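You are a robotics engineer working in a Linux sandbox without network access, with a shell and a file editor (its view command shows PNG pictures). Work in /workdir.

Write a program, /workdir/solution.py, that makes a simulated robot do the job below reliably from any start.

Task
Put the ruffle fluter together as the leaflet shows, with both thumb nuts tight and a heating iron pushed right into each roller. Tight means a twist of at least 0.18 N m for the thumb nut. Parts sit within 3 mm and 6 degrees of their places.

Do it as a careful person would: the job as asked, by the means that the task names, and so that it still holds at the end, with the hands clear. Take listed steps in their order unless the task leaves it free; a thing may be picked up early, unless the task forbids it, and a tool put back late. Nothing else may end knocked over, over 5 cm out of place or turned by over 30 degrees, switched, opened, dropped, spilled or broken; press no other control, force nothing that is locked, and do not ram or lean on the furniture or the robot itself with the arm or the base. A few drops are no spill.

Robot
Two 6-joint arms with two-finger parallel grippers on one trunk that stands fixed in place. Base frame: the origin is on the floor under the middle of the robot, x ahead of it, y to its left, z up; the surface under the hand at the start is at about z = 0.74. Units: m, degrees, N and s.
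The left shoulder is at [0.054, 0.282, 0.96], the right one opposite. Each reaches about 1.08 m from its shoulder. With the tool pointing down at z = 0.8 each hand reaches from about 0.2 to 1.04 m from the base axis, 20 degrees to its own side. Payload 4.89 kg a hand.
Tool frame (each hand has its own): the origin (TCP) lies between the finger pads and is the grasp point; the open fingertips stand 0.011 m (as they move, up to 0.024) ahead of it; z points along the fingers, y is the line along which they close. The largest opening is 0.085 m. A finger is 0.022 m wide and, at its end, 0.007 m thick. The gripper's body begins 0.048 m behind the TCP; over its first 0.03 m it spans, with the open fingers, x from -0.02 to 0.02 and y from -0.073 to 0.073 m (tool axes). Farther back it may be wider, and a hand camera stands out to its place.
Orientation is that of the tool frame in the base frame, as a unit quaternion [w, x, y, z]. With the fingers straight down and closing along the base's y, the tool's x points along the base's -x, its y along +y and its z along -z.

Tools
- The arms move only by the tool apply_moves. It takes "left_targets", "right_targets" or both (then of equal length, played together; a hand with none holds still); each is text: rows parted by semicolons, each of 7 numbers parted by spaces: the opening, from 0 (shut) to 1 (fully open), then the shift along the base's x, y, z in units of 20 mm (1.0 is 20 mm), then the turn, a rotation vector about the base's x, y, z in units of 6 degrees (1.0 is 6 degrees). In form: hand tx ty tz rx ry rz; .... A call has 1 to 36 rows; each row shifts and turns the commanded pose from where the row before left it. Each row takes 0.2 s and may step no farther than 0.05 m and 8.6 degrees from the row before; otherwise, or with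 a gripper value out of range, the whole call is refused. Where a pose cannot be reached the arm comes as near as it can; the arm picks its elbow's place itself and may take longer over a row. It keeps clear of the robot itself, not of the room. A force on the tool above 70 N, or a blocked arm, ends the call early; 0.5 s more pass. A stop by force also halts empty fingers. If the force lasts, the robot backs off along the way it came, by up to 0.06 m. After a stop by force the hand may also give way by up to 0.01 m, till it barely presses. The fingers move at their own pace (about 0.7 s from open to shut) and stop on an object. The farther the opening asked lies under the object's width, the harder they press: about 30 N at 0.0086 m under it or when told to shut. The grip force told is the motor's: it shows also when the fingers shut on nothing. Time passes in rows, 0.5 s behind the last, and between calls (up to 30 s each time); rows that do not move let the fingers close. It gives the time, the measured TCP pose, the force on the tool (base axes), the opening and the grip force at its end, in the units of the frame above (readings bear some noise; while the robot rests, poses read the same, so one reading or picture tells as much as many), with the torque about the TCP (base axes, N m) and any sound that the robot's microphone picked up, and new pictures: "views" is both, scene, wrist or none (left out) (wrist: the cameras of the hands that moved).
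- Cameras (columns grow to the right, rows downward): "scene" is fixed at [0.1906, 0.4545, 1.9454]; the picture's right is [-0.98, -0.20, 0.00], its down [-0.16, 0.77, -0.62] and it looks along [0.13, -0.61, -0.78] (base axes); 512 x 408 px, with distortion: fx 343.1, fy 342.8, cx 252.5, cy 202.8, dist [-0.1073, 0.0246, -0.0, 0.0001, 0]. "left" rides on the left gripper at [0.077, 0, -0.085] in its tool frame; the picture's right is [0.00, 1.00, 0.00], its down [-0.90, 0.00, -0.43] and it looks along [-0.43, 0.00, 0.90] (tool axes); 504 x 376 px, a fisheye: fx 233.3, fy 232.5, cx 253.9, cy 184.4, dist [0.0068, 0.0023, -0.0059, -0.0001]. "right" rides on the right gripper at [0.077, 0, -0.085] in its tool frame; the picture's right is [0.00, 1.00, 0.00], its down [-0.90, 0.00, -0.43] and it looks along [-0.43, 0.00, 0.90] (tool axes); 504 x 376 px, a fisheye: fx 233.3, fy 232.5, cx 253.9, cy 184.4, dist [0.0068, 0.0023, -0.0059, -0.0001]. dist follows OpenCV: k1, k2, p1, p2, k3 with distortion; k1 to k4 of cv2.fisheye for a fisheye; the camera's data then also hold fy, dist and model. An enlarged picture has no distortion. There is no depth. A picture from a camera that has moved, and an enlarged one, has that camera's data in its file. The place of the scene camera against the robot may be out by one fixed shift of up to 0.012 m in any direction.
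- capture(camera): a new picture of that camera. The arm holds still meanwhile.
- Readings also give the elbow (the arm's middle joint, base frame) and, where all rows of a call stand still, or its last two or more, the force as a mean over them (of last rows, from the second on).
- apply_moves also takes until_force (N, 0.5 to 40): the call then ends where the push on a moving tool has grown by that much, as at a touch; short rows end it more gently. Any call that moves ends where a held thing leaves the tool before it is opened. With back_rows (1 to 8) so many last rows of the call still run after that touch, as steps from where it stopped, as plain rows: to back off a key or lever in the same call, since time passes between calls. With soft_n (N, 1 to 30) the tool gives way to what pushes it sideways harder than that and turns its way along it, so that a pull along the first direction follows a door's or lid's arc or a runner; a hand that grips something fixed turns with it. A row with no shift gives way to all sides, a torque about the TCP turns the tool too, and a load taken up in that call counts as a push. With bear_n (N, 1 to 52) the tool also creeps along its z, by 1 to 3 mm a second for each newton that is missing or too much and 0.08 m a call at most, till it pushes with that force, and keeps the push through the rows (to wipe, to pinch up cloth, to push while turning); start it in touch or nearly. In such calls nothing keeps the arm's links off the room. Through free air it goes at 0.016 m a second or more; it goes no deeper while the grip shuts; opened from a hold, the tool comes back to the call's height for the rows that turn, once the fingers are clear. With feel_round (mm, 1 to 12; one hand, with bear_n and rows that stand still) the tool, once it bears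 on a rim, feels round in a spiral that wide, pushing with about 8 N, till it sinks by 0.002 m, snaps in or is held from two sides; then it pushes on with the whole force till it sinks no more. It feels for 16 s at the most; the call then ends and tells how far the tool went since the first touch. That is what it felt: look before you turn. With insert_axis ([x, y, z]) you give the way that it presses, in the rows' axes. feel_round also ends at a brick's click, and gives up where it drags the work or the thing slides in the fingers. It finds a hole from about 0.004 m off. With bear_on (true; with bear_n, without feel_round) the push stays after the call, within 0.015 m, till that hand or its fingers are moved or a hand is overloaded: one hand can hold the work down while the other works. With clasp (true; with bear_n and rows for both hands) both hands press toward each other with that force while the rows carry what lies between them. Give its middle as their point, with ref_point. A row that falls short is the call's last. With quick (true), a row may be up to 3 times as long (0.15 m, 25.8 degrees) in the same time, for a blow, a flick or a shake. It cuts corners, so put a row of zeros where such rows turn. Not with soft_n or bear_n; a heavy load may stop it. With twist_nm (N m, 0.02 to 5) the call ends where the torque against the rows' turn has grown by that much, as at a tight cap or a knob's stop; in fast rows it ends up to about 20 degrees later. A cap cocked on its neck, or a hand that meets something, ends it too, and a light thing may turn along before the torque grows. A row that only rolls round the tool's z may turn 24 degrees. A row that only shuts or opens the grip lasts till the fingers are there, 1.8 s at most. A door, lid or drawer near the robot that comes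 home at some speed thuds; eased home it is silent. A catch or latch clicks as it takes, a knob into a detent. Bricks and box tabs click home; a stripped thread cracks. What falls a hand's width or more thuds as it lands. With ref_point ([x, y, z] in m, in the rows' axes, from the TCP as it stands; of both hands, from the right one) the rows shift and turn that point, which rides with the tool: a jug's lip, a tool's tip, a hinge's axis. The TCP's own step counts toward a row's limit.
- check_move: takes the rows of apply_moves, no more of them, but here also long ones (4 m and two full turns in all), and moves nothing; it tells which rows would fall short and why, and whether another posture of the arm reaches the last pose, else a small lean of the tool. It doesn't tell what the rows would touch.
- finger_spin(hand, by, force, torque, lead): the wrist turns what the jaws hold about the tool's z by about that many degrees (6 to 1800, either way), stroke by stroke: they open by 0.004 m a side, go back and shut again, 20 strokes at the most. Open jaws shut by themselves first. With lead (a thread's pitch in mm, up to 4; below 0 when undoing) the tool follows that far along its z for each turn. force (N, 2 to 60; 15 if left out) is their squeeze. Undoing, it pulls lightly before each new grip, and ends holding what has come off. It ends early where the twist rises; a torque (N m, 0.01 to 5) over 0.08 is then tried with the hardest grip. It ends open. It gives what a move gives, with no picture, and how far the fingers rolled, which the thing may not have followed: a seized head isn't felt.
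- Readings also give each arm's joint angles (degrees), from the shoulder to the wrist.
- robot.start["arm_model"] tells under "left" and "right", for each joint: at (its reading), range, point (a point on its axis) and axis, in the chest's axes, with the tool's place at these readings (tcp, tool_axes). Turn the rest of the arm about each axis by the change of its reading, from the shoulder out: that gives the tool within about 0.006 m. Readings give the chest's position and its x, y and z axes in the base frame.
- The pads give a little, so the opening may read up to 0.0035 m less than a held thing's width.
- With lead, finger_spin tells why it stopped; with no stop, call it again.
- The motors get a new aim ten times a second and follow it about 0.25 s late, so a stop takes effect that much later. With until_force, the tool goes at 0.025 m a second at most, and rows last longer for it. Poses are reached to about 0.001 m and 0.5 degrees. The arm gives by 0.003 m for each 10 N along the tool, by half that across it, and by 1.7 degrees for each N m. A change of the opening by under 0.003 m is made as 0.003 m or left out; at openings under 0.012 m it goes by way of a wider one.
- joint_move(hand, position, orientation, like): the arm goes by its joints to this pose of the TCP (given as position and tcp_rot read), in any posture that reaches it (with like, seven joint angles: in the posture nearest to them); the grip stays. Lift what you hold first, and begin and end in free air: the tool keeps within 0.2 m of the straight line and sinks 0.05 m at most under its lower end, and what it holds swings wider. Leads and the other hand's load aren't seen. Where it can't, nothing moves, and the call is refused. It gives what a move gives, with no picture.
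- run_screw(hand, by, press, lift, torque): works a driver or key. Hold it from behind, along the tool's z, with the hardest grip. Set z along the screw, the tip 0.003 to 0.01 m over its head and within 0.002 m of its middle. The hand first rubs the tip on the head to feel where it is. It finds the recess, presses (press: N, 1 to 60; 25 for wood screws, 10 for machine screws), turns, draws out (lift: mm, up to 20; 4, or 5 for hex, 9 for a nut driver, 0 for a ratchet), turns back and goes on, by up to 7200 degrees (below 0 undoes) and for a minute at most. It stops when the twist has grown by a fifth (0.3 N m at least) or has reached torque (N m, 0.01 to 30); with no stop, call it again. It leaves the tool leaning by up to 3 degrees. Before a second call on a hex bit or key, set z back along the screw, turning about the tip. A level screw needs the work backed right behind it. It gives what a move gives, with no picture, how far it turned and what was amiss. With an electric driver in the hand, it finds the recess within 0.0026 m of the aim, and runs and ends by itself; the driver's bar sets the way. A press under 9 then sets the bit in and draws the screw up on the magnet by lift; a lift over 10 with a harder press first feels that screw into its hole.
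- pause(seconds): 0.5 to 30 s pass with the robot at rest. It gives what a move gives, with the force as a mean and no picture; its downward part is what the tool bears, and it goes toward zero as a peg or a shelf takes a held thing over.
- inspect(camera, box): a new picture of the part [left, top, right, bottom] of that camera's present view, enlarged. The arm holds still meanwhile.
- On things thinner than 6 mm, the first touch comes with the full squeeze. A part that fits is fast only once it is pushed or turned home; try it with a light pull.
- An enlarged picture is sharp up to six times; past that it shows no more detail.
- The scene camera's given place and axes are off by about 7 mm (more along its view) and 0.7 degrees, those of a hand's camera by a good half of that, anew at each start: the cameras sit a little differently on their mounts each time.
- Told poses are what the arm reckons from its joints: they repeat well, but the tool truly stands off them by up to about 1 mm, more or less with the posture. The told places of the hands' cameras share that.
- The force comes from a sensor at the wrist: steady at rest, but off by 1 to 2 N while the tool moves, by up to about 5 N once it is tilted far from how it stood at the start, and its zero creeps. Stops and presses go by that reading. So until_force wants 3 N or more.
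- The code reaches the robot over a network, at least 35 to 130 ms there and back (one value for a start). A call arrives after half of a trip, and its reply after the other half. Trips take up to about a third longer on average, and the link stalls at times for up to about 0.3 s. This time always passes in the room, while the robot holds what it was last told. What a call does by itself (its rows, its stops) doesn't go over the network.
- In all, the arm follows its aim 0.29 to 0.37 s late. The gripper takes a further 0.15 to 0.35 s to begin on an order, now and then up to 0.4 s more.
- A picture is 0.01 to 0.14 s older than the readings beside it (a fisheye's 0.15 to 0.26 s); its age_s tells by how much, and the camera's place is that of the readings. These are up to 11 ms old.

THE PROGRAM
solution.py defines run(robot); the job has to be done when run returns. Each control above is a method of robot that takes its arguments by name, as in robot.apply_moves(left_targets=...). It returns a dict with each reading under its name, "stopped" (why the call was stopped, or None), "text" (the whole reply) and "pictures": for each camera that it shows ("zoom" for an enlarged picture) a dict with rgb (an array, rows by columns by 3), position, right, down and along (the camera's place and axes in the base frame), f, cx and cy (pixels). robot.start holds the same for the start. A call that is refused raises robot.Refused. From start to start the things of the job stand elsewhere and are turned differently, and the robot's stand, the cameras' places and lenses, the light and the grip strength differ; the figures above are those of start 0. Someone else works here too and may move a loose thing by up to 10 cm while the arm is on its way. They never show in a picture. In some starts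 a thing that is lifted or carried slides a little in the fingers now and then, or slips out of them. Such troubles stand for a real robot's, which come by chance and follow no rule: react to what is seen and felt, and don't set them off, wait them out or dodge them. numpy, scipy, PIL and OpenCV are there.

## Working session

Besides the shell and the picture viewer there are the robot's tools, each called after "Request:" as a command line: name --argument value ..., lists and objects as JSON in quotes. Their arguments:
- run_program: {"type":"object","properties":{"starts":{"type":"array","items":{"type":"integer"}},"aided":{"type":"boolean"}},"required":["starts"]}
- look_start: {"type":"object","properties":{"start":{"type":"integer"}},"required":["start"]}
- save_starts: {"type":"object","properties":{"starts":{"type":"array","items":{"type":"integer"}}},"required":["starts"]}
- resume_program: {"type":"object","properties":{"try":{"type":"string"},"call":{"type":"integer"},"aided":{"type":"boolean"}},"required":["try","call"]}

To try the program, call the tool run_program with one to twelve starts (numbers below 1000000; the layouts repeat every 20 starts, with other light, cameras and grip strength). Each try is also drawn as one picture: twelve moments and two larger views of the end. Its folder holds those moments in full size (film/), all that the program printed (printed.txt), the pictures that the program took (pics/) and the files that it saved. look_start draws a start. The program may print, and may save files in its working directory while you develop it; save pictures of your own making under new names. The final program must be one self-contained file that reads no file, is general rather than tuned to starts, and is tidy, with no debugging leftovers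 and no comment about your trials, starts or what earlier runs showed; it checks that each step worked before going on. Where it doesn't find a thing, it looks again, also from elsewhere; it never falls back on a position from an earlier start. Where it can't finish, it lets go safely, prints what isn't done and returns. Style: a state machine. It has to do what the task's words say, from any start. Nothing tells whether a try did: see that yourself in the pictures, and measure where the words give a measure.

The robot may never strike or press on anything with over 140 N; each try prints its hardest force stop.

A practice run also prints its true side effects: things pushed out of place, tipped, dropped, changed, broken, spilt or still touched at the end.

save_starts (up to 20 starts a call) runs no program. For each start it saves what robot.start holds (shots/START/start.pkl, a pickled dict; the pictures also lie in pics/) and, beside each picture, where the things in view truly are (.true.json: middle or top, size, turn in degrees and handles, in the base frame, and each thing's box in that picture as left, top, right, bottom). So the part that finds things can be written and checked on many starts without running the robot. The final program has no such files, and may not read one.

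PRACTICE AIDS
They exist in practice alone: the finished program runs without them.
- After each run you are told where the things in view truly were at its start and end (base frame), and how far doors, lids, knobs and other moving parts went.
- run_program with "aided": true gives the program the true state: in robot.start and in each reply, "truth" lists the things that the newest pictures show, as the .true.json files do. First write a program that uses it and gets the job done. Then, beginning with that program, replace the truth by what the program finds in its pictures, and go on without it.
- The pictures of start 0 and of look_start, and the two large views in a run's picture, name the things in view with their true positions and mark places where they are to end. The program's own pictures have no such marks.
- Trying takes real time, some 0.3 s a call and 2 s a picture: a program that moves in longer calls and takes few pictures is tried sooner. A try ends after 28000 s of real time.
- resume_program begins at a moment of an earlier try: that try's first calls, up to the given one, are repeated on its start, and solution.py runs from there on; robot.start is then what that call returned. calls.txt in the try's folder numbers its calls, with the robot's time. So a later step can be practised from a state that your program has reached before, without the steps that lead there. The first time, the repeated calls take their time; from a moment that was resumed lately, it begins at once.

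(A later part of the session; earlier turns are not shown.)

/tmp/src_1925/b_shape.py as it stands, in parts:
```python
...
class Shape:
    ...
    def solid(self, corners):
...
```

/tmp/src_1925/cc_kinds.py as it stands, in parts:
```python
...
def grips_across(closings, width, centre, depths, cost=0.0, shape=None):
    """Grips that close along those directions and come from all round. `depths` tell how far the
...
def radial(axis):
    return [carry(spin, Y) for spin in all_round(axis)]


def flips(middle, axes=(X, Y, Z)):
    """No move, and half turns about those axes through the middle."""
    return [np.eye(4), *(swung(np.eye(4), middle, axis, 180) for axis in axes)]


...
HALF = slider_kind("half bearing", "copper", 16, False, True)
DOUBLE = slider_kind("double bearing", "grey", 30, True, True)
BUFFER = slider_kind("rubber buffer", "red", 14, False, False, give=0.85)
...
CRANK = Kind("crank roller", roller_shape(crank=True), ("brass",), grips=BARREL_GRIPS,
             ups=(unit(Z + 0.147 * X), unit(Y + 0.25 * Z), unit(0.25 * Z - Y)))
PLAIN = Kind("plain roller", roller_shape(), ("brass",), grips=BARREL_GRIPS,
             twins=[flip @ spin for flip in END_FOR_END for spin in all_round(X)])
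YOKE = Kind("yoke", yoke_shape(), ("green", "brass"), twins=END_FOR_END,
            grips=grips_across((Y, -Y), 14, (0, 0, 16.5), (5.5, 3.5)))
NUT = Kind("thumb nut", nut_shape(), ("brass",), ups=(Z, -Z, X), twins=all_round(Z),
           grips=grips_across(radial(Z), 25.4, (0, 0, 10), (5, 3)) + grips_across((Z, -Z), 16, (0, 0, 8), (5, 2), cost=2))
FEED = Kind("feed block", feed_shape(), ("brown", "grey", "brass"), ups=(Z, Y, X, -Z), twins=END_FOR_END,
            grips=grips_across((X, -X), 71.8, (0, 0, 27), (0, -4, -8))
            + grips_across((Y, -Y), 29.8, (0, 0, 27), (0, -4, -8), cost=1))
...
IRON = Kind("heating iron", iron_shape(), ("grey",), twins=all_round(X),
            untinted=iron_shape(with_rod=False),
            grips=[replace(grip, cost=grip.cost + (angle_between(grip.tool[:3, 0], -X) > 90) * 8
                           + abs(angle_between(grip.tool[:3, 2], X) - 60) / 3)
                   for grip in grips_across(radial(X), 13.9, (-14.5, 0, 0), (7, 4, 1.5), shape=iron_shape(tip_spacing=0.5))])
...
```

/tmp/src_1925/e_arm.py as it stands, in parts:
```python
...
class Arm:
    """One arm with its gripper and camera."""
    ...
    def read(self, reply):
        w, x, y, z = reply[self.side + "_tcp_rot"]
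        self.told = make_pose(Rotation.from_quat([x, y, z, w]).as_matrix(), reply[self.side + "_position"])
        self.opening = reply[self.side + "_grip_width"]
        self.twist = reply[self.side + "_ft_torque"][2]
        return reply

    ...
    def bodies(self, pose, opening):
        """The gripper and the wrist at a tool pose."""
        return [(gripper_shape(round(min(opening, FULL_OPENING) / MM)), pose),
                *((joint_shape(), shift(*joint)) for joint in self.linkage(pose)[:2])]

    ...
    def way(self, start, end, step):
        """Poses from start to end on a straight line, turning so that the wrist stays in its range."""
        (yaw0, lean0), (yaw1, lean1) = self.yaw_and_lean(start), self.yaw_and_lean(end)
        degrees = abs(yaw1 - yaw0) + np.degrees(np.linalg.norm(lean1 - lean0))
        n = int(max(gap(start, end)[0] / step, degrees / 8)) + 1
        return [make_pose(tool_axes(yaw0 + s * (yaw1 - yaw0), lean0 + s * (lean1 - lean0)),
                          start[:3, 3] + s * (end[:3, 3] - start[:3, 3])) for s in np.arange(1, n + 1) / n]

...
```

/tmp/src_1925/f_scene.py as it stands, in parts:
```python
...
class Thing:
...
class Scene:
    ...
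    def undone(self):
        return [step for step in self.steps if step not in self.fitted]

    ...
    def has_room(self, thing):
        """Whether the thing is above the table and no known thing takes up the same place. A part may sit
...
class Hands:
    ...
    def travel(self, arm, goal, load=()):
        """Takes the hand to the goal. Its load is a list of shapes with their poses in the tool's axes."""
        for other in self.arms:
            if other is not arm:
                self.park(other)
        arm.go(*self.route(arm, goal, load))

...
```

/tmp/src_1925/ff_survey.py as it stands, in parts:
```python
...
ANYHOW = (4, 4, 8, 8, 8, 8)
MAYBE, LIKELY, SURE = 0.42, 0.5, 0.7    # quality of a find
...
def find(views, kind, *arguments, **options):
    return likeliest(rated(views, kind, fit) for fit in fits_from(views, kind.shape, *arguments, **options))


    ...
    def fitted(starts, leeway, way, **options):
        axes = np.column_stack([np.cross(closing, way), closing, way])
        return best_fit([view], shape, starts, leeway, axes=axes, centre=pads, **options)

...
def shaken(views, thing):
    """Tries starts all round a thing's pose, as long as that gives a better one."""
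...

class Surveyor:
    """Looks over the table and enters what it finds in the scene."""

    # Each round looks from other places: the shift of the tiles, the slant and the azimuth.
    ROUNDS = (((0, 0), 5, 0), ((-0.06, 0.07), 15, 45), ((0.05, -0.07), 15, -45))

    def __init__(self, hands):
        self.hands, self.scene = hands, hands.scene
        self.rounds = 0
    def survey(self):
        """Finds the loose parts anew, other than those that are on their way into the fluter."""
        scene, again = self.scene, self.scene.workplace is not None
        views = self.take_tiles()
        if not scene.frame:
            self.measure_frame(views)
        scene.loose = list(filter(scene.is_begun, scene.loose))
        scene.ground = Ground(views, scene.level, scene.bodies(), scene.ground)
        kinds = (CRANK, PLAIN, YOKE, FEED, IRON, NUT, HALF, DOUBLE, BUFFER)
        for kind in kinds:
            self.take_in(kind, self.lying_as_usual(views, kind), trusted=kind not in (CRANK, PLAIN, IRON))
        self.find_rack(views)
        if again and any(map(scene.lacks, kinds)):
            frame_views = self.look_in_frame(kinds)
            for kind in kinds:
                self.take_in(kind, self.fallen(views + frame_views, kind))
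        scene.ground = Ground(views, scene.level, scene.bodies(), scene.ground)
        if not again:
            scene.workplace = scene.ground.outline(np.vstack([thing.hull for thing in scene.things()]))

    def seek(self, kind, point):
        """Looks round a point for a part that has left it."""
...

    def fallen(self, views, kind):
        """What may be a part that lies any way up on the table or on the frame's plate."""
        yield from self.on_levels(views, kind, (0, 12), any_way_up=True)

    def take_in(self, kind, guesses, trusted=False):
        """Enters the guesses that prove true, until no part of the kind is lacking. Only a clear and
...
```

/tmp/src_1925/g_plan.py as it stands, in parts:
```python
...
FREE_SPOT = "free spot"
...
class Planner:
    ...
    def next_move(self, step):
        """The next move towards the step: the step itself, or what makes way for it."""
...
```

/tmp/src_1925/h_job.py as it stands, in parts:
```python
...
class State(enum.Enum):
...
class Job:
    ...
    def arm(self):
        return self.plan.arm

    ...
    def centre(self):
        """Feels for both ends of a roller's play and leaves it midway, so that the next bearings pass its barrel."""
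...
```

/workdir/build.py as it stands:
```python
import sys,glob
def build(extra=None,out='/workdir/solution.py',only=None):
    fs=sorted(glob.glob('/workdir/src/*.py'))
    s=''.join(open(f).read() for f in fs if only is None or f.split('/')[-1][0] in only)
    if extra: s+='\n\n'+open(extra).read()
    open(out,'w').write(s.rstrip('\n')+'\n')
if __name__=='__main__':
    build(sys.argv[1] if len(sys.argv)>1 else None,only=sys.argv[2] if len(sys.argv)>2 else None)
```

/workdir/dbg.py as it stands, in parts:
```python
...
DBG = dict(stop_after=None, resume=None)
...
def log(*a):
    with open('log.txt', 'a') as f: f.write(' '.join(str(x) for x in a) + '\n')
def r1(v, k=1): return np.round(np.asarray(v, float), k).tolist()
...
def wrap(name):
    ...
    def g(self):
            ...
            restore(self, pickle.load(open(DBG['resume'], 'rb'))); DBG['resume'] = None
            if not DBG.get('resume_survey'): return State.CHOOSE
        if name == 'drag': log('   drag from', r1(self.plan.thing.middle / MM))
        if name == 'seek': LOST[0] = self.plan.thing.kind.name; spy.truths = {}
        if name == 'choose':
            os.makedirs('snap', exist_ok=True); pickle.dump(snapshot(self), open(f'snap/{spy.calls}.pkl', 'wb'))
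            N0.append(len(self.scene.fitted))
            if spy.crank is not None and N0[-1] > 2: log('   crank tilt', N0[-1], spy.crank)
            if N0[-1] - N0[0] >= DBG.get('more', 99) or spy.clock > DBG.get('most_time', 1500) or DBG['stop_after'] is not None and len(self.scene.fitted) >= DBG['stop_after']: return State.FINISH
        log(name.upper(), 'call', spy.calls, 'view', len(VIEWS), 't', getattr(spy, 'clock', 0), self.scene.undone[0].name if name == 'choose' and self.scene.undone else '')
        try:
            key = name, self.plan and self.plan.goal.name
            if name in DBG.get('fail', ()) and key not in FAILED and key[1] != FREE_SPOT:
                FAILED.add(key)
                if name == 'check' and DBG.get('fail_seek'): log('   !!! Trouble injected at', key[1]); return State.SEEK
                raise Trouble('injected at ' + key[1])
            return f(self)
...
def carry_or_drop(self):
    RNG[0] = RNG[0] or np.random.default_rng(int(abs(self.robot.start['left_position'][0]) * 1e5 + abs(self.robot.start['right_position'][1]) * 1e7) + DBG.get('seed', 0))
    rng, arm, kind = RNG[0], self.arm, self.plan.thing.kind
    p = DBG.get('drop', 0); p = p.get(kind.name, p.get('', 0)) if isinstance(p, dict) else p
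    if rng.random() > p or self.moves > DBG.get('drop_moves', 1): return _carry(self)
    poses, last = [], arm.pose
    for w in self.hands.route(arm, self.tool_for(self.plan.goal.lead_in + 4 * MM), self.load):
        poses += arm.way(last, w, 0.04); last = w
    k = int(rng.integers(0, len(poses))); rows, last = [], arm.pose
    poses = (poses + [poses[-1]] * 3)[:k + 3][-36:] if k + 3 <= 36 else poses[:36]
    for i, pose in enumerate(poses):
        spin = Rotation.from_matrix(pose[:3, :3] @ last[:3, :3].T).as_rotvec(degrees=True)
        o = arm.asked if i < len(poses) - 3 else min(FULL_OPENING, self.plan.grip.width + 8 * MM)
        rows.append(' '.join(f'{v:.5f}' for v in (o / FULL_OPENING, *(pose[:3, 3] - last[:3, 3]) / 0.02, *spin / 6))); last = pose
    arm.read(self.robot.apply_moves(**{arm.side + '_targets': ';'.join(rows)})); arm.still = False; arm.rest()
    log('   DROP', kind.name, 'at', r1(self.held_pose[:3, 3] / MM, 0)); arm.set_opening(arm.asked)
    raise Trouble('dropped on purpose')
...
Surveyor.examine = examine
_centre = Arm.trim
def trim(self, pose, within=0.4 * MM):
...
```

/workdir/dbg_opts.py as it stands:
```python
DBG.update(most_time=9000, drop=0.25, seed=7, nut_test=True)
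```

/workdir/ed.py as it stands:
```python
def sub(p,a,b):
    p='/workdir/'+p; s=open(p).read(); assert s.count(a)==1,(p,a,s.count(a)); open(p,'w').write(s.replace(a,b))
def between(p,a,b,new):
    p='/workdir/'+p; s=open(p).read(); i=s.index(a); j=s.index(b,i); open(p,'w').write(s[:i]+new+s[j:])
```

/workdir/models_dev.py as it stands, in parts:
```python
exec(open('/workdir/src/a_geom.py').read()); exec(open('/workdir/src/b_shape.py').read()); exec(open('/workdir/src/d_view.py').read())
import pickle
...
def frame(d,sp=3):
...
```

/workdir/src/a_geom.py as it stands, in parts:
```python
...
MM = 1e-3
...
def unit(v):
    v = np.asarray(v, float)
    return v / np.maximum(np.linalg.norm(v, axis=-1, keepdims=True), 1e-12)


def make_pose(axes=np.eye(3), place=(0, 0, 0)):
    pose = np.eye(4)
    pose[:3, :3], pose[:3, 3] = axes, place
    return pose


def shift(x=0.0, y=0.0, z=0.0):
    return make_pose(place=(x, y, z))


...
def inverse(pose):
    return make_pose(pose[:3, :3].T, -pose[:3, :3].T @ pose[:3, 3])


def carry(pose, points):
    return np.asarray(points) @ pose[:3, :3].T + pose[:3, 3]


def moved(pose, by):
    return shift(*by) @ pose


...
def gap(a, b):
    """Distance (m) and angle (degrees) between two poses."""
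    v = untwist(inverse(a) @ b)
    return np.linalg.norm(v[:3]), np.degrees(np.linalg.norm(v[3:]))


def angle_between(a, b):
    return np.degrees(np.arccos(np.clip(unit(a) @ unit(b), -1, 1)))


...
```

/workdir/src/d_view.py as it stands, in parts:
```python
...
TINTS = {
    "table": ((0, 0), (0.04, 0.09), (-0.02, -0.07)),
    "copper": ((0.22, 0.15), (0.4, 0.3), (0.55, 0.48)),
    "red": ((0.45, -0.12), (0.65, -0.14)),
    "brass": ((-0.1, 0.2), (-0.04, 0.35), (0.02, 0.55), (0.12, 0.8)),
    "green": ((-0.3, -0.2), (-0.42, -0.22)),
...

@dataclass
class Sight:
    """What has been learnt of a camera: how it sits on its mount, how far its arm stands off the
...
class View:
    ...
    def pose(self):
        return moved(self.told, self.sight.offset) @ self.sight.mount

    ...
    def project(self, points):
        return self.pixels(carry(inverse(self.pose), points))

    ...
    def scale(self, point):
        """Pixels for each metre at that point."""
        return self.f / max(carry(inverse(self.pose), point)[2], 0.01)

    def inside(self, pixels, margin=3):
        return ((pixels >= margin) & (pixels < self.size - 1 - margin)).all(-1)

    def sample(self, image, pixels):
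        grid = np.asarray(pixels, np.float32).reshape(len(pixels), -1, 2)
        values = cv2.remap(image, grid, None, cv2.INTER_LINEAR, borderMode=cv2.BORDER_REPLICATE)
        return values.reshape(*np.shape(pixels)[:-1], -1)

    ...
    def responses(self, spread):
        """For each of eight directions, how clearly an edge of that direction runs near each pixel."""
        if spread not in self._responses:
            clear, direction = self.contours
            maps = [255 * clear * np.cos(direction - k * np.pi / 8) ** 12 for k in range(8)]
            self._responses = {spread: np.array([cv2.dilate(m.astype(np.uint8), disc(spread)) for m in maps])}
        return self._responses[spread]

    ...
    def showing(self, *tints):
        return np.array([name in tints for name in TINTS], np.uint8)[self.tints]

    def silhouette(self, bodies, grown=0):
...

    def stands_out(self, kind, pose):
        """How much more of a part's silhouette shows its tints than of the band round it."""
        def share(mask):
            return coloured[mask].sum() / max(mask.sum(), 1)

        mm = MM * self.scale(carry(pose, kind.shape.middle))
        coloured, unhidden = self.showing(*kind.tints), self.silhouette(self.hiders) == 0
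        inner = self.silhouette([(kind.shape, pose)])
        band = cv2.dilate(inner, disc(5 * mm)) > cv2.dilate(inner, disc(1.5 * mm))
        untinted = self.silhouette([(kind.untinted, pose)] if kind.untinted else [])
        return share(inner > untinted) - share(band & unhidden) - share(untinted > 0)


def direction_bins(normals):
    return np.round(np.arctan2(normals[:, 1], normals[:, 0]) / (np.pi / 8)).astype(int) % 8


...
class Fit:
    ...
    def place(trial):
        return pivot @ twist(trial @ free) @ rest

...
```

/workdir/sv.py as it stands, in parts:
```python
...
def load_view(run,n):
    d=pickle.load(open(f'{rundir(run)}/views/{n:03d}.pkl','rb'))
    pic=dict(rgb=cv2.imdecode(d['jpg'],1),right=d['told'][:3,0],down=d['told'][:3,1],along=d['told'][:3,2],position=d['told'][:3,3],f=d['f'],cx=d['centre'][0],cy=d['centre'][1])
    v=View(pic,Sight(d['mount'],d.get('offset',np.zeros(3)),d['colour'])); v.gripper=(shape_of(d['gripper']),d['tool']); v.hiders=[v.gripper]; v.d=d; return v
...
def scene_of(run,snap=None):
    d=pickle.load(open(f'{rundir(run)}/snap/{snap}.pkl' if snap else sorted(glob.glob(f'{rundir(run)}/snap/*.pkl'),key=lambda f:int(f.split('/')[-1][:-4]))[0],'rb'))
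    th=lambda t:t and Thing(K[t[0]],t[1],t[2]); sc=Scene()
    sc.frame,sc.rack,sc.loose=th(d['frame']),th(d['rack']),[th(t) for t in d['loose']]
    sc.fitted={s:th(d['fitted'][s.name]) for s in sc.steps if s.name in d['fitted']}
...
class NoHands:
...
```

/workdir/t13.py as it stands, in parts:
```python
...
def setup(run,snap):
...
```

View /workdir/v/a.png

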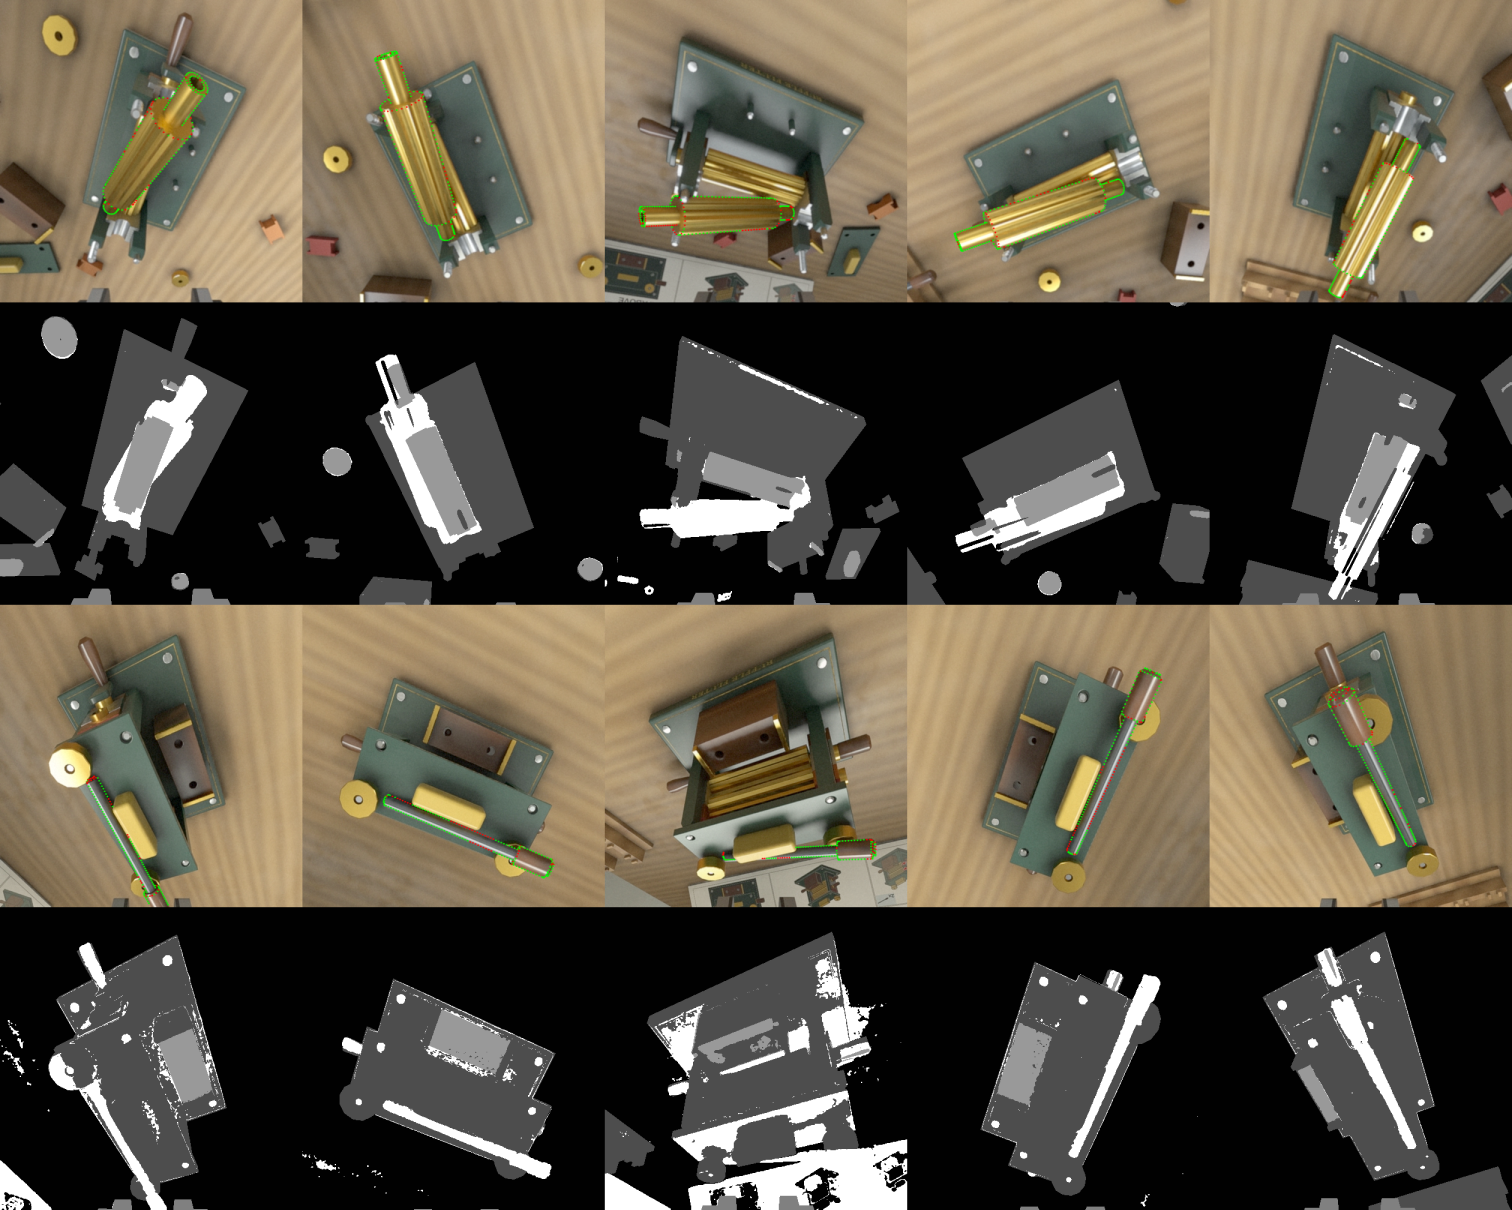

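```bash
cd /workdir; cp -r src /tmp/src_2110; python3 - <<'E'
from ed import *
sub('src/d_view.py','''    def stands_out(self, kind, pose):''','''    def unexplained(self, tints, things):
        """How much each pixel speaks (-1 to 1) for something of those tints besides the known things."""
        solids = [(carry(thing.pose, corners), thing.kind) for thing in things for corners in thing.kind.shape.corners]
        expected = np.zeros(self.size[::-1], np.uint8)    # one bit for each tint of the topmost solid
        for corners, kind in sorted(solids, key=lambda solid: solid[0][:, 2].max()):
            outline = cv2.convexHull(np.round(self.project(corners)).astype(np.int32))
            cv2.fillConvexPoly(expected, outline, sum(1 << k for k, name in enumerate(TINTS) if name in kind.tints))
        evidence = np.where(self.showing(*tints), 1 - 0.8 * (expected >> self.tints & 1), 0.6 * (expected > 0) - 1)
        return (evidence * (1 - self.silhouette([self.gripper]))).astype(np.float32)

    def stands_out(self, kind, pose):''')
sub('src/ff_survey.py','''class Surveyor:''','''def swarm(views, evidence, shape, centre, extent, count=6000):
    """Poses in which the shape covers the evidence of all views, the best first. Random poses within
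    that extent of the centre are sifted and scattered ever less."""
    random = np.random.default_rng(0)
    ribs = 0.9 * (random.choice(shape.ribs, 40) - shape.middle)
    turns, places = Rotation.random(count, random), centre + random.uniform(-1, 1, (count, 3)) * extent
    for spread in np.geomspace(10 * MM, 0.7 * MM, 10):
        turns = Rotation.from_rotvec(random.normal(0, spread / shape.radius, (count, 3))) * turns
        places = places + random.normal(0, spread, (count, 3))
        points = np.einsum("nij,kj->nki", turns.as_matrix(), ribs) + places[:, None]
        scores = sum(view.sample(cv2.GaussianBlur(image, (0, 0), 0.6 * spread * view.scale(centre)), view.project(points))
                     for view, image in zip(views, evidence))
        kept = np.tile(np.argsort(-scores.sum((1, 2)))[:count // 8], 8)
        turns, places = turns[kept], places[kept]
    return [make_pose(axes, place) @ shift(*-shape.middle) for axes, place in zip(turns.as_matrix(), places)]


class Surveyor:''')
sub('src/ff_survey.py','''    def fallen(self, views, kind):''','''    def perched(self, views, kind, centre, extent):
        """What may be a part that lies anyhow, on other things or against them, within that extent of the centre."""
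        things, kind = self.scene.things(), PLAIN if kind is CRANK else kind
        tints = ("grey", "brown") if kind is IRON else kind.tints
        for _ in range(2):
            poses = swarm(views, [view.unexplained(tints, things) for view in views], kind.shape, centre, extent)
            for view in views:
                view.hiders = [view.gripper, *self.scene.bodies()]
            starts = [pose @ flip for pose in poses[:60] for flip in flips(kind.shape.middle)]
            things.append(find(views, kind, starts, ANYHOW, 4 * MM, 2 * MM, tries=8))
            yield things[-1]

    def fallen(self, views, kind):''')
E
cat > t40.py <<'E'
from sv import *
def go(run,snap,ns,kind,true=None,remove=None,centre=None,extent=(.09,.12,.07)):
    sc=scene_of(run,snap)
    if remove is not None:
        st=[s for s in sc.fitted if s.kind is kind][remove]; true=sc.fitted.pop(st)
    elif true is None:
        true=min([t for t in sc.loose if t.kind is kind],key=lambda t:np.linalg.norm(t.middle-sc.frame.middle)); sc.loose.remove(true)
    else: sc.loose=[t for t in sc.loose if t.kind is not kind]
    views=[load_view(run,n) for n in ns]; t0=time.time()
    for g in Surveyor(NoHands(sc)).perched(views,kind,carry(sc.frame.pose,(0,-.01,.075)) if centre is None else centre,extent):
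        if isinstance(true,Thing): err=np.round(min((gap(true.pose@tw,g.pose) for tw in kind.twins),key=lambda x:x[1])/np.array([MM,1]),1)
        else: err=np.round(np.linalg.norm(g.middle-true)/MM,1)
        print(run,kind.name,'err',err,'q',round(g.quality,2),sc.has_room(g),round(time.time()-t0),flush=True)
        if np.max(err)<8: break
if __name__=='__main__':
    go('038_start125',306,range(71,76),PLAIN,[0.605, -0.089, 0.837]); go('038_start130',746,range(147,152),IRON,[0.664, 0.049, 0.872])
    for k in (NUT,FEED,YOKE): go('038_start130',746,range(147,152),k,remove=-1)
    for r in (0,1): go('038_start125',306,range(71,76),DOUBLE,remove=r)
    for k in (NUT,BUFFER,HALF): go('038_start125',306,range(71,76),k,extent=(.15,.15,.07))
E
python3 t40.py
```

```text
038_start125 plain roller err 5.8 q 0.52 True 17
038_start130 heating iron err 2.2 q 0.3 True 13
038_start130 thumb nut err [2.2 9.9] q 0.74 False 15
038_start130 thumb nut err [53.5 87.2] q 0.76 False 23
038_start130 feed block err [ 45.  169.8] q 0.5 False 11
038_start130 feed block err [151.2 165.8] q 0.25 False 35
038_start130 yoke err [24.7 63.3] q 0.41 False 16
038_start130 yoke err [ 27.4 101.6] q 0.44 True 32
038_start125 double bearing err [18.3 79.1] q 0.34 False 12
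038_start125 double bearing err [0.4 0.9] q 0.58 True 25
038_start125 double bearing err [116.6   0.8] q 0.63 False 12
038_start125 double bearing err [116.1   0.8] q 0.64 False 25
038_start125 thumb nut err [150.2 139.6] q 0.36 True 12
038_start125 thumb nut err [132.2 100.9] q 0.58 True 20
038_start125 rubber buffer err [22.6 96.8] q 0.16 True 10
038_start125 rubber buffer err [111.5  82.5] q 0.03 False 16
038_start125 half bearing err [305.4 132.7] q 0.54 False 8
038_start125 half bearing err [301.6 131.8] q 0.4 False 16
```

```bash
cd /workdir; python3 - <<'E'
from ed import *
between('src/d_view.py','    def unexplained(self, tints, things):','    def stands_out(self, kind, pose):','''    def depths(self, things):
        """For each pixel, how far ahead the nearest of the things is."""
        depths = np.full(self.size[::-1], 9, np.float32)
        for thing in things:
            into = inverse(self.pose) @ thing.pose
            for corners, planes in zip(thing.kind.shape.corners, thing.kind.shape.solids):
                outline = cv2.convexHull(np.round(self.pixels(carry(into, corners))).astype(np.int32))
                rows, columns = np.nonzero(cv2.fillConvexPoly(np.zeros(depths.shape, np.uint8), outline, 1))
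                rays = np.column_stack([columns - self.centre[0], rows - self.centre[1], np.full(len(rows), self.f)]) / self.f
                facing = (planes @ inverse(into))[(planes @ inverse(into))[:, 3] > 0]
                entries = facing[:, 3] / np.maximum(-rays @ facing[:, :3].T, 1e-3)
                depths[rows, columns] = np.minimum(depths[rows, columns], entries.max(1, initial=0))
        return depths

    def witness(self, tints, things):
        """A function that tells for points how much the picture speaks (-1 to 1) for something of those
        tints there, besides the known things."""
        depths = self.depths(things)
        evidence = np.full(depths.shape, -1, np.float32)
        for tint in tints:
            known = self.depths([thing for thing in things if tint in thing.kind.tints]) < np.minimum(depths + 3 * MM, 9)
            evidence += self.showing(tint) * (2 - 0.8 * known)
        depths[self.silhouette([self.gripper]) > 0] = 0

        def votes(points, blur):
            local = carry(inverse(self.pose), points)
            pixels, blurred = self.pixels(local), cv2.GaussianBlur(evidence, (0, 0), blur * self.scale(points.mean((0, 1))))
            shown = self.inside(pixels) & (local[..., 2] < self.sample(depths, pixels)[..., 0])
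            return shown * self.sample(blurred, pixels)[..., 0]

        return votes

''')
between('src/ff_survey.py','def swarm(views','class Surveyor:','''def swarm(witnesses, shape, centre, extent, count=6000):
    """Poses of the shape that the witnesses speak for, the best first. Random poses within that extent
    of the centre are sifted and scattered ever less."""
    random = np.random.default_rng(0)
    ribs = 0.9 * (random.choice(shape.ribs, 40) - shape.middle)
    turns, places = Rotation.random(count, random), centre + random.uniform(-1, 1, (count, 3)) * extent
    for spread in np.geomspace(10 * MM, MM, 14):
        turns = Rotation.from_rotvec(random.normal(0, spread / shape.radius, (count, 3))) * turns
        places = places + random.normal(0, spread, (count, 3))
        points = np.einsum("nij,kj->nki", turns.as_matrix(), ribs) + places[:, None]
        scores = sum(votes(points, spread / 2).mean(1) for votes in witnesses)
        kept = np.tile(np.argsort(-scores)[:count // 8], 8)
        turns, places = turns[kept], places[kept]
    print('   swarm',np.round(scores.max()/len(witnesses),2),np.round(places[0],3),np.round(places.std(0)/MM,1))
    return [make_pose(axes, place) @ shift(*-shape.middle) for axes, place in zip(turns.as_matrix(), places)]


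''')
sub('src/ff_survey.py','swarm(views, [view.unexplained(tints, things) for view in views], kind.shape','swarm([view.witness(tints, things) for view in views], kind.shape')
sub('src/ff_survey.py','things.append(find(views, kind, starts, ANYHOW, 4 * MM, 2 * MM, tries=8))','things.append(shaken(views, find(views, kind, starts, ANYHOW, 4 * MM, 2 * MM, tries=8)))')
E
grep -n "def between" -A8 ed.py; python3 t40.py
```

```text
3:def between(p,a,b,new):
4-    p='/workdir/'+p; s=open(p).read(); i=s.index(a); j=s.index(b,i); open(p,'w').write(s[:i]+new+s[j:])
   swarm 0.68 [ 0.604 -0.089  0.839] [0.8 5.6 4.2]
038_start125 plain roller err 2.5 q 0.73 True 20
   swarm 0.5 [0.664 0.054 0.874] [0.5 2.6 1.7]
038_start130 heating iron err 2.0 q 0.29 False 24
   swarm 0.07 [ 0.639 -0.011  0.811] [1.2 1.8 3.3]
038_start130 thumb nut err [69.5 96.7] q 0.34 True 17
   swarm 0.07 [ 0.641 -0.012  0.813] [1.3 2.2 2.7]
038_start130 thumb nut err [ 58.  111.3] q 0.35 False 35
   swarm 0.53 [0.607 0.028 0.792] [1.7 2.6 3.7]
038_start130 feed block err [47.1 82.4] q 0.41 False 31
   swarm 0.23 [0.634 0.046 0.786] [83.8 25.9 35.4]
038_start130 feed block err [46.2 99.3] q 0.37 False 57
   swarm 0.6 [0.644 0.034 0.85 ] [1.  2.1 2.2]
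038_start130 yoke err [ 23.6 122.4] q 0.36 True 18
   swarm 0.48 [0.638 0.032 0.849] [1.7 1.9 4.9]
038_start130 yoke err [21.1 90.1] q 0.36 False 36
   swarm 0.5 [ 0.598 -0.013  0.807] [2.6 2.  7. ]
038_start125 double bearing err [17.6 29.5] q 0.32 False 18
   swarm 0.26 [ 0.741 -0.114  0.848] [3.6 2.2 3.2]
038_start125 double bearing err [184.1  91.1] q 0.16 True 33
   swarm 0.3 [ 0.745 -0.113  0.852] [3.8 2.  4.1]
038_start125 double bearing err [157.6  96.1] q 0.15 True 14
   swarm 0.2 [0.771 0.002 0.814] [4.1 3.  3.3]
038_start125 double bearing err [205.4  60.1] q 0.14 True 27
   swarm 0.86 [ 0.598 -0.121  0.858] [0.8 1.4 1.7]
038_start125 thumb nut err [150.1  42.3] q 0.37 True 21
   swarm 0.82 [ 0.617 -0.056  0.823] [0.6 2.  2.5]
038_start125 thumb nut err [132.9 101.7] q 0.56 True 34
   swarm 0.0 [ 0.767 -0.085  0.878] [122.9 131.1  30.9]
038_start125 rubber buffer err [324.6  32.1] q 0.16 True 12
   swarm 0.0 [0.488 0.056 0.853] [120.8 130.6  35.5]
038_start125 rubber buffer err [298.   28.7] q 0.1 True 30
   swarm 0.57 [0.698 0.007 0.777] [4.9 1.1 2.3]
038_start125 half bearing err [283.4 111.3] q 0.4 False 19
   swarm 0.29 [0.712 0.005 0.775] [3.3 1.2 2.5]
038_start125 half bearing err [318.4 125.2] q 0.38 False 39
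```

```bash
cd /workdir; python3 - <<'E'
from ed import *
sub('src/d_view.py','''speaks (-1 to 1) for something''','''speaks (0 to 1) for something''')
sub('src/d_view.py','''        evidence = np.full(depths.shape, -1, np.float32)
''','''        evidence = np.zeros_like(depths)
''')
sub('src/d_view.py','''evidence += self.showing(tint) * (2 - 0.8 * known)''','''evidence += self.showing(tint) * (1 - 0.6 * known)''')
sub('src/d_view.py','''return shown * self.sample(blurred, pixels)[..., 0]''','''return np.where(shown, self.sample(blurred, pixels)[..., 0], 0.1)''')
sub('src/ff_survey.py','''poses[:60] for flip''','''poses[:750:6] for flip''')
s=open('t40.py').read()
s=s.replace("    views=[load_view","""    if extra: sc.loose.append(extra)
    views=[load_view""").replace("centre=None,","centre=None,extra=None,")
s=s[:s.index("if __name__")]+'''if __name__=='__main__':
    def along(kind,mid,ax):
        ax=unit(ax); y=unit(np.cross(Z,ax)); return Thing(kind,make_pose(np.column_stack([ax,y,np.cross(ax,y)]),mid)@shift(*-kind.shape.middle))
    R=along(PLAIN,(.604,-.089,.839),(-.14,-.88,.45)); I=along(IRON,(.664,.048,.872),(.03,-.98,-.21))
    if sys.argv[1]=='0':
        go('038_start125',306,range(71,76),PLAIN,R.middle); go('038_start130',746,range(147,152),IRON,I.middle)
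        for k in (NUT,FEED,YOKE): go('038_start130',746,range(147,152),k,remove=-1,extra=I)
    else:
        for r in (0,1): go('038_start125',306,range(71,76),DOUBLE,remove=r,extra=R)
        for k in (NUT,BUFFER,HALF): go('038_start125',306,range(71,76),k,extent=(.15,.15,.07),extra=R)
'''
open('t40.py','w').write(s)
E
python3 t40.py 0 > /tmp/a0 & python3 t40.py 1 > /tmp/a1; wait; cat /tmp/a0 /tmp/a1
```

```text
   swarm 0.79 [ 0.606 -0.089  0.837] [0.8 2.8 1.5]
038_start125 plain roller err 0.6 q 0.73 True 23
   swarm 0.74 [0.664 0.045 0.874] [0.6 4.9 2.2]
038_start130 heating iron err 0.4 q 0.55 True 41
   swarm 0.65 [ 0.669 -0.029  0.87 ] [1.1 0.8 1. ]
038_start130 thumb nut err [0.7 5.3] q 0.79 True 23
   swarm 0.75 [0.605 0.027 0.783] [0.7 1.1 1.7]
038_start130 feed block err [0.5 0.2] q 0.77 True 40
   swarm 0.73 [0.642 0.04  0.844] [1.2 4.4 4.3]
038_start130 yoke err [10.2 49.7] q 0.42 False 40
   swarm 0.47 [0.651 0.049 0.867] [0.8 1.2 1.4]
038_start130 yoke err [ 23.6 140.2] q 0.38 True 87
   swarm 0.7 [ 0.601 -0.007  0.816] [1.2 1.7 2.1]
038_start125 double bearing err [16.1 16.9] q 0.31 False 27
   swarm 0.39 [ 0.741 -0.112  0.842] [5.1 3.  4.9]
038_start125 double bearing err [197.9  38.1] q 0.13 True 47
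   swarm 0.39 [ 0.745 -0.113  0.838] [4.3 3.4 3.9]
038_start125 double bearing err [150.   88.8] q 0.14 True 20
   swarm 0.36 [ 0.736 -0.096  0.835] [2.2 1.2 2.3]
038_start125 double bearing err [163.1  45. ] q 0.17 True 41
   swarm 0.82 [ 0.689 -0.131  0.749] [0.8 0.9 2.1]
038_start125 thumb nut err [2.1 6. ] q 0.73 True 26
   swarm 0.71 [ 0.752 -0.057  0.76 ] [1.5 0.7 2.5]
038_start125 rubber buffer err [ 9.1 73.7] q 0.23 True 20
   swarm 0.41 [ 0.752 -0.055  0.75 ] [4.5 1.6 6.5]
038_start125 rubber buffer err [18.4 68.2] q 0.18 True 42
   swarm 0.74 [0.695 0.004 0.786] [1.3 1.2 2.2]
038_start125 half bearing err [292.   69.1] q 0.42 False 36
   swarm 0.54 [0.671 0.013 0.787] [1.5 1.1 1.6]
038_start125 half bearing err [272.3 103.7] q 0.29 False 57
```

```bash
cd /workdir; python3 - <<'E'
from ed import *
between('src/d_view.py','    def witness(self, tints, things):','    def stands_out(self, kind, pose):','')
sub('src/d_view.py','''@dataclass
class Matches:''','''class Witness:
    """Tells how much a picture speaks (0 to 1) for something of certain tints, besides the known things."""

    def __init__(self, view, tints, things):
        self.view, self.depths = view, view.depths(things)
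        self.evidence = np.zeros_like(self.depths)
        for tint in tints:
            alike = view.depths([thing for thing in things if tint in thing.kind.tints])
            self.evidence += view.showing(tint) * np.where(alike < np.minimum(self.depths + 3 * MM, 9), 0.4, 1)
        self.depths[view.silhouette([view.gripper]) > 0] = 0

    def weigh(self, points, read):
        """The mean, for each row of points, of what `read` gives at their pixels. Hidden points tell little."""
        local = carry(inverse(self.view.pose), points)
        pixels = self.view.pixels(local)
        shown = self.view.inside(pixels) & (local[..., 2] < self.view.sample(self.depths, pixels)[..., 0])
        return np.where(shown, read(pixels), 0.1).mean(1)

    def colour(self, points, blur):
        blurred = cv2.GaussianBlur(self.evidence, (0, 0), blur)
        return self.weigh(points, lambda pixels: self.view.sample(blurred, pixels)[..., 0])

    def edges(self, points, tangents, blur):
        def read(pixels):
            along = self.view.project(points + MM * tangents) - pixels
            columns, rows = np.moveaxis(np.clip(np.round(pixels), 0, self.view.size - 1).astype(int), -1, 0)
            return self.view.responses(round(blur))[direction_bins(along[..., ::-1] * (1, -1)), rows, columns] / 255

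        return self.weigh(points, read)


@dataclass
class Matches:''')
sub('src/d_view.py','np.arctan2(normals[:, 1], normals[:, 0]) / (np.pi / 8)','np.arctan2(normals[..., 1], normals[..., 0]) / (np.pi / 8)')
between('src/ff_survey.py','def swarm(witnesses','class Surveyor:','''EW=1
def swarm(witnesses, shape, centre, extent, count=6000):
    """Poses of the shape that the witnesses speak for, the best first. Random poses within that extent
    of the centre are sifted and scattered ever less."""
    random = np.random.default_rng(0)
    turns, places = Rotation.random(count, random), centre + random.uniform(-1, 1, (count, 3)) * extent
    for spread in np.geomspace(10 * MM, 0.7 * MM, 20):
        turns = Rotation.from_rotvec(random.normal(0, spread / shape.radius, (count, 3))) * turns
        places = places + random.normal(0, spread, (count, 3))
        axes, some = turns.as_matrix().transpose(0, 2, 1), random.choice(len(shape.points), 50)
        ribs = 0.9 * (random.choice(shape.ribs, 40) - shape.middle) @ axes + places[:, None]
        points, tangents = (shape.points[some] - shape.middle) @ axes + places[:, None], shape.tangents[some] @ axes
        scores = 0
        for witness in witnesses:
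            blur = spread / 2 * witness.view.scale(centre)
            scores += witness.colour(ribs, blur) * (1 + EW * witness.edges(points, tangents, blur))
        kept = np.tile(np.argsort(-scores)[:count // 8], 8)
        turns, places = turns[kept], places[kept]
    print('   swarm',np.round(scores.max()/len(witnesses),2),np.round(places[0],3),np.round(places.std(0)/MM,1))
    return [make_pose(axes, place) @ shift(*-shape.middle) for axes, place in zip(turns.as_matrix(), places)]


''')
sub('src/ff_survey.py','[view.witness(tints, things) for view in views]','[Witness(view, tints, things) for view in views]')
sub('src/ff_survey.py','''poses[:750:6] for flip''','''poses[:300:6] for flip''')
sub('src/ff_survey.py','EW=1','EW=3')
E
python3 t40.py 0 > /tmp/a0 & python3 t40.py 1 > /tmp/a1; wait; cat /tmp/a0 /tmp/a1
```

```text
   swarm 1.81 [ 0.604 -0.089  0.84 ] [0.7 0.4 0.8]
038_start125 plain roller err 0.6 q 0.73 True 27
   swarm 1.62 [0.665 0.047 0.874] [0.6 0.7 1.7]
038_start130 heating iron err 0.4 q 0.55 True 38
   swarm 1.68 [ 0.67  -0.029  0.869] [0.5 0.6 0.8]
038_start130 thumb nut err [0.7 3.5] q 0.79 True 31
   swarm 2.27 [0.605 0.028 0.784] [0.5 1.  1.1]
038_start130 feed block err [0.5 0.2] q 0.77 True 39
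   swarm 1.42 [0.644 0.026 0.857] [0.7 0.9 1.9]
038_start130 yoke err [15.5 79.3] q 0.33 False 39
   swarm 1.03 [0.632 0.025 0.87 ] [0.7 0.8 1.5]
038_start130 yoke err [ 3.6 55.1] q 0.45 False 83
   swarm 1.4 [ 0.601 -0.017  0.822] [0.8 1.1 2.4]
038_start125 double bearing err [ 21.1 111. ] q 0.34 False 34
   swarm 0.71 [ 0.738 -0.122  0.847] [8.1 0.6 2.9]
038_start125 double bearing err [163.9  46. ] q 0.16 True 59
   swarm 0.84 [ 0.74  -0.122  0.833] [2.1 0.5 2. ]
038_start125 double bearing err [132.8  45.9] q 0.18 True 26
   swarm 0.61 [0.713 0.007 0.83 ] [2.4 1.7 1.5]
038_start125 double bearing err [184.2  86.5] q 0.19 True 52
   swarm 2.3 [ 0.693 -0.131  0.751] [0.7 0.6 1.5]
038_start125 thumb nut err [ 2.2 10.7] q 0.73 True 26
   swarm 1.31 [ 0.59  -0.035  0.82 ] [0.7 1.2 1.6]
038_start125 thumb nut err [146.8  98.9] q 0.61 False 58
   swarm 1.75 [ 0.759 -0.058  0.749] [1.3 0.6 1.7]
038_start125 rubber buffer err [0.3 2.3] q 0.35 True 24
   swarm 1.36 [0.694 0.004 0.79 ] [1.9 1.4 2. ]
038_start125 half bearing err [283.2 124.3] q 0.42 False 28
   swarm 1.03 [0.669 0.015 0.795] [0.7 0.7 1.3]
038_start125 half bearing err [270.9  93.3] q 0.36 True 54
```

```bash
cd /workdir; python3 - <<'E'
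from ed import *
sub('src/ff_survey.py','EW=3\n','')
sub('src/ff_survey.py','(1 + EW * witness','(1 + 3 * witness')
sub('src/ff_survey.py',"""    print('   swarm',np.round(scores.max()/len(witnesses),2),np.round(places[0],3),np.round(places.std(0)/MM,1))\n""",'')
between('src/ff_survey.py','    def perched(self','    def fallen(self','''    def perched(self, views, kind, point=None):
        """What may be a part that lies anyhow, on other things or against them: round that point of the
        table, or else on the fluter."""
        scene, kind = self.scene, PLAIN if kind is CRANK else kind
        things, tints = scene.things(), ("grey", "brown") if kind is IRON else kind.tints
        centre, height = (scene.frame.middle, 0.07) if point is None else (point, 0.02)
        for _ in range(2):
            poses = swarm([Witness(view, tints, things) for view in views], kind.shape, centre, (0.11, 0.11, height))
            for view in views:
                view.hiders = [view.gripper, *scene.bodies()]
            starts = [pose @ flip for pose in poses[:300:6] for flip in flips(kind.shape.middle)]
            things.append(shaken(views, find(views, kind, starts, ANYHOW, 4 * MM, 2 * MM, tries=8)))
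            yield replace(things[-1], quality=MAYBE)

''')
sub('src/ff_survey.py','''                self.take_in(kind, self.fallen(views + frame_views, kind))
        scene.ground''','''                self.take_in(kind, self.fallen(views + frame_views, kind))
                self.take_in(kind, self.perched(frame_views, kind))
        scene.ground''')
sub('src/ff_survey.py','''            self.take_in(kind, self.fallen(views + frame_views, kind))

''','''            self.take_in(kind, self.fallen(views + frame_views, kind))
            if frame_views:
                self.take_in(kind, self.perched(frame_views, kind))
            self.take_in(kind, self.perched(views, kind, point))

''')
sub('src/cc_kinds.py','grips=grips_across(radial(Z), 25.4, (0, 0, 10), (5, 3)) + grips_across','grips=grips_across(radial(Z), 25.4, (0, 0, 10), (5, 3, 1, -1))\n           + grips_across')
s=open('dbg.py').read()
s=s.replace('''        poses += arm.way(last, w, 0.04); last = w
    k = int(rng.integers(0, len(poses))); rows, last = [], arm.pose
''','''        poses += arm.way(last, w, 0.04); last = w
    if DBG.get('over'):
        fine = [between(a, b, s) for a, b in zip(poses, poses[1:]) for s in (0.25, 0.5, 0.75, 1)]
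        over = [p for p in fine if (np.abs(carry(inverse(self.fluter) @ p @ self.grasp, kind.shape.middle)[:2] + (0, 0.005)) < (0.075, 0.035)).all()] or fine[-3:]
        at = moved(over[rng.integers(len(over))], (*rng.uniform(-5, 5, 2) * MM, 2 * MM))
        self.hands.travel(arm, at, self.load); poses = [at]
    k = int(rng.integers(0, len(poses))); rows, last = [], arm.pose
''')
s=s.replace('''            if N0[-1] - N0[0] >=''','''            if self.surveyor.rounds - R0.setdefault(len(self.scene.fitted), self.surveyor.rounds) >= DBG.get('most_rounds', 99): return State.FINISH
            if N0[-1] - N0[0] >=''').replace("N0 = []","N0 = []; R0 = {}")
s=s.replace('''_centre = Arm.trim''','''_perched = Surveyor.perched
def perched(self, views, kind, point=None):
    for g in _perched(self, views, kind, point):
        log('   perched', views[0].n, len(views), kind.name, r1(g.middle, 3), r1(g.pose[2, :3], 2), 'room', self.scene.has_room(g)); yield g
Surveyor.perched = perched
_centre = Arm.trim''')
open('dbg.py','w').write(s)
E
cat > t41.py <<'E'
from t13 import *
sc,h,pl=setup('038_start126',707)
t=[t for t in sc.loose if t.kind is NUT][0]
for i in range(3):
    t0=time.time(); p=pl.next_move(sc.undone[0])
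    print(p.goal.name,p.goal.cost,round(p.cost,1),np.round(p.grip.tool[:3,3]/MM,1),p.grip.width,'tilts',round(angle_between(-Z,(t.pose@p.grip.tool)[:3,2])),round(angle_between(-Z,(p.goal.place@p.grip.tool)[:3,2])),round(time.time()-t0))
    t.pose=sc.frame.pose@p.goal.place
    if p.goal.name!=FREE_SPOT: break
E
python3 t41.py
```

```text
free spot 60.0 61.6 [  0.    0.  -12.7] 0.0254 tilts 1 0 7
free spot 30.0 49.3 [ 11.9  -3.2 -11.4] 0.0254 tilts 30 61 2
free spot 0.0 13.9 [16.8  4.5 27.4] 0.0254 tilts 47 45 1
```

```bash
cd /workdir; echo "DBG.update(most_time=7000, drop=0.5, seed=3, over=True, most_rounds=2)" > dbg_opts.py; python3 build.py dbg.py; python3 -c "import ast;ast.parse(open('solution.py').read())"
```

```text
(no output)
```

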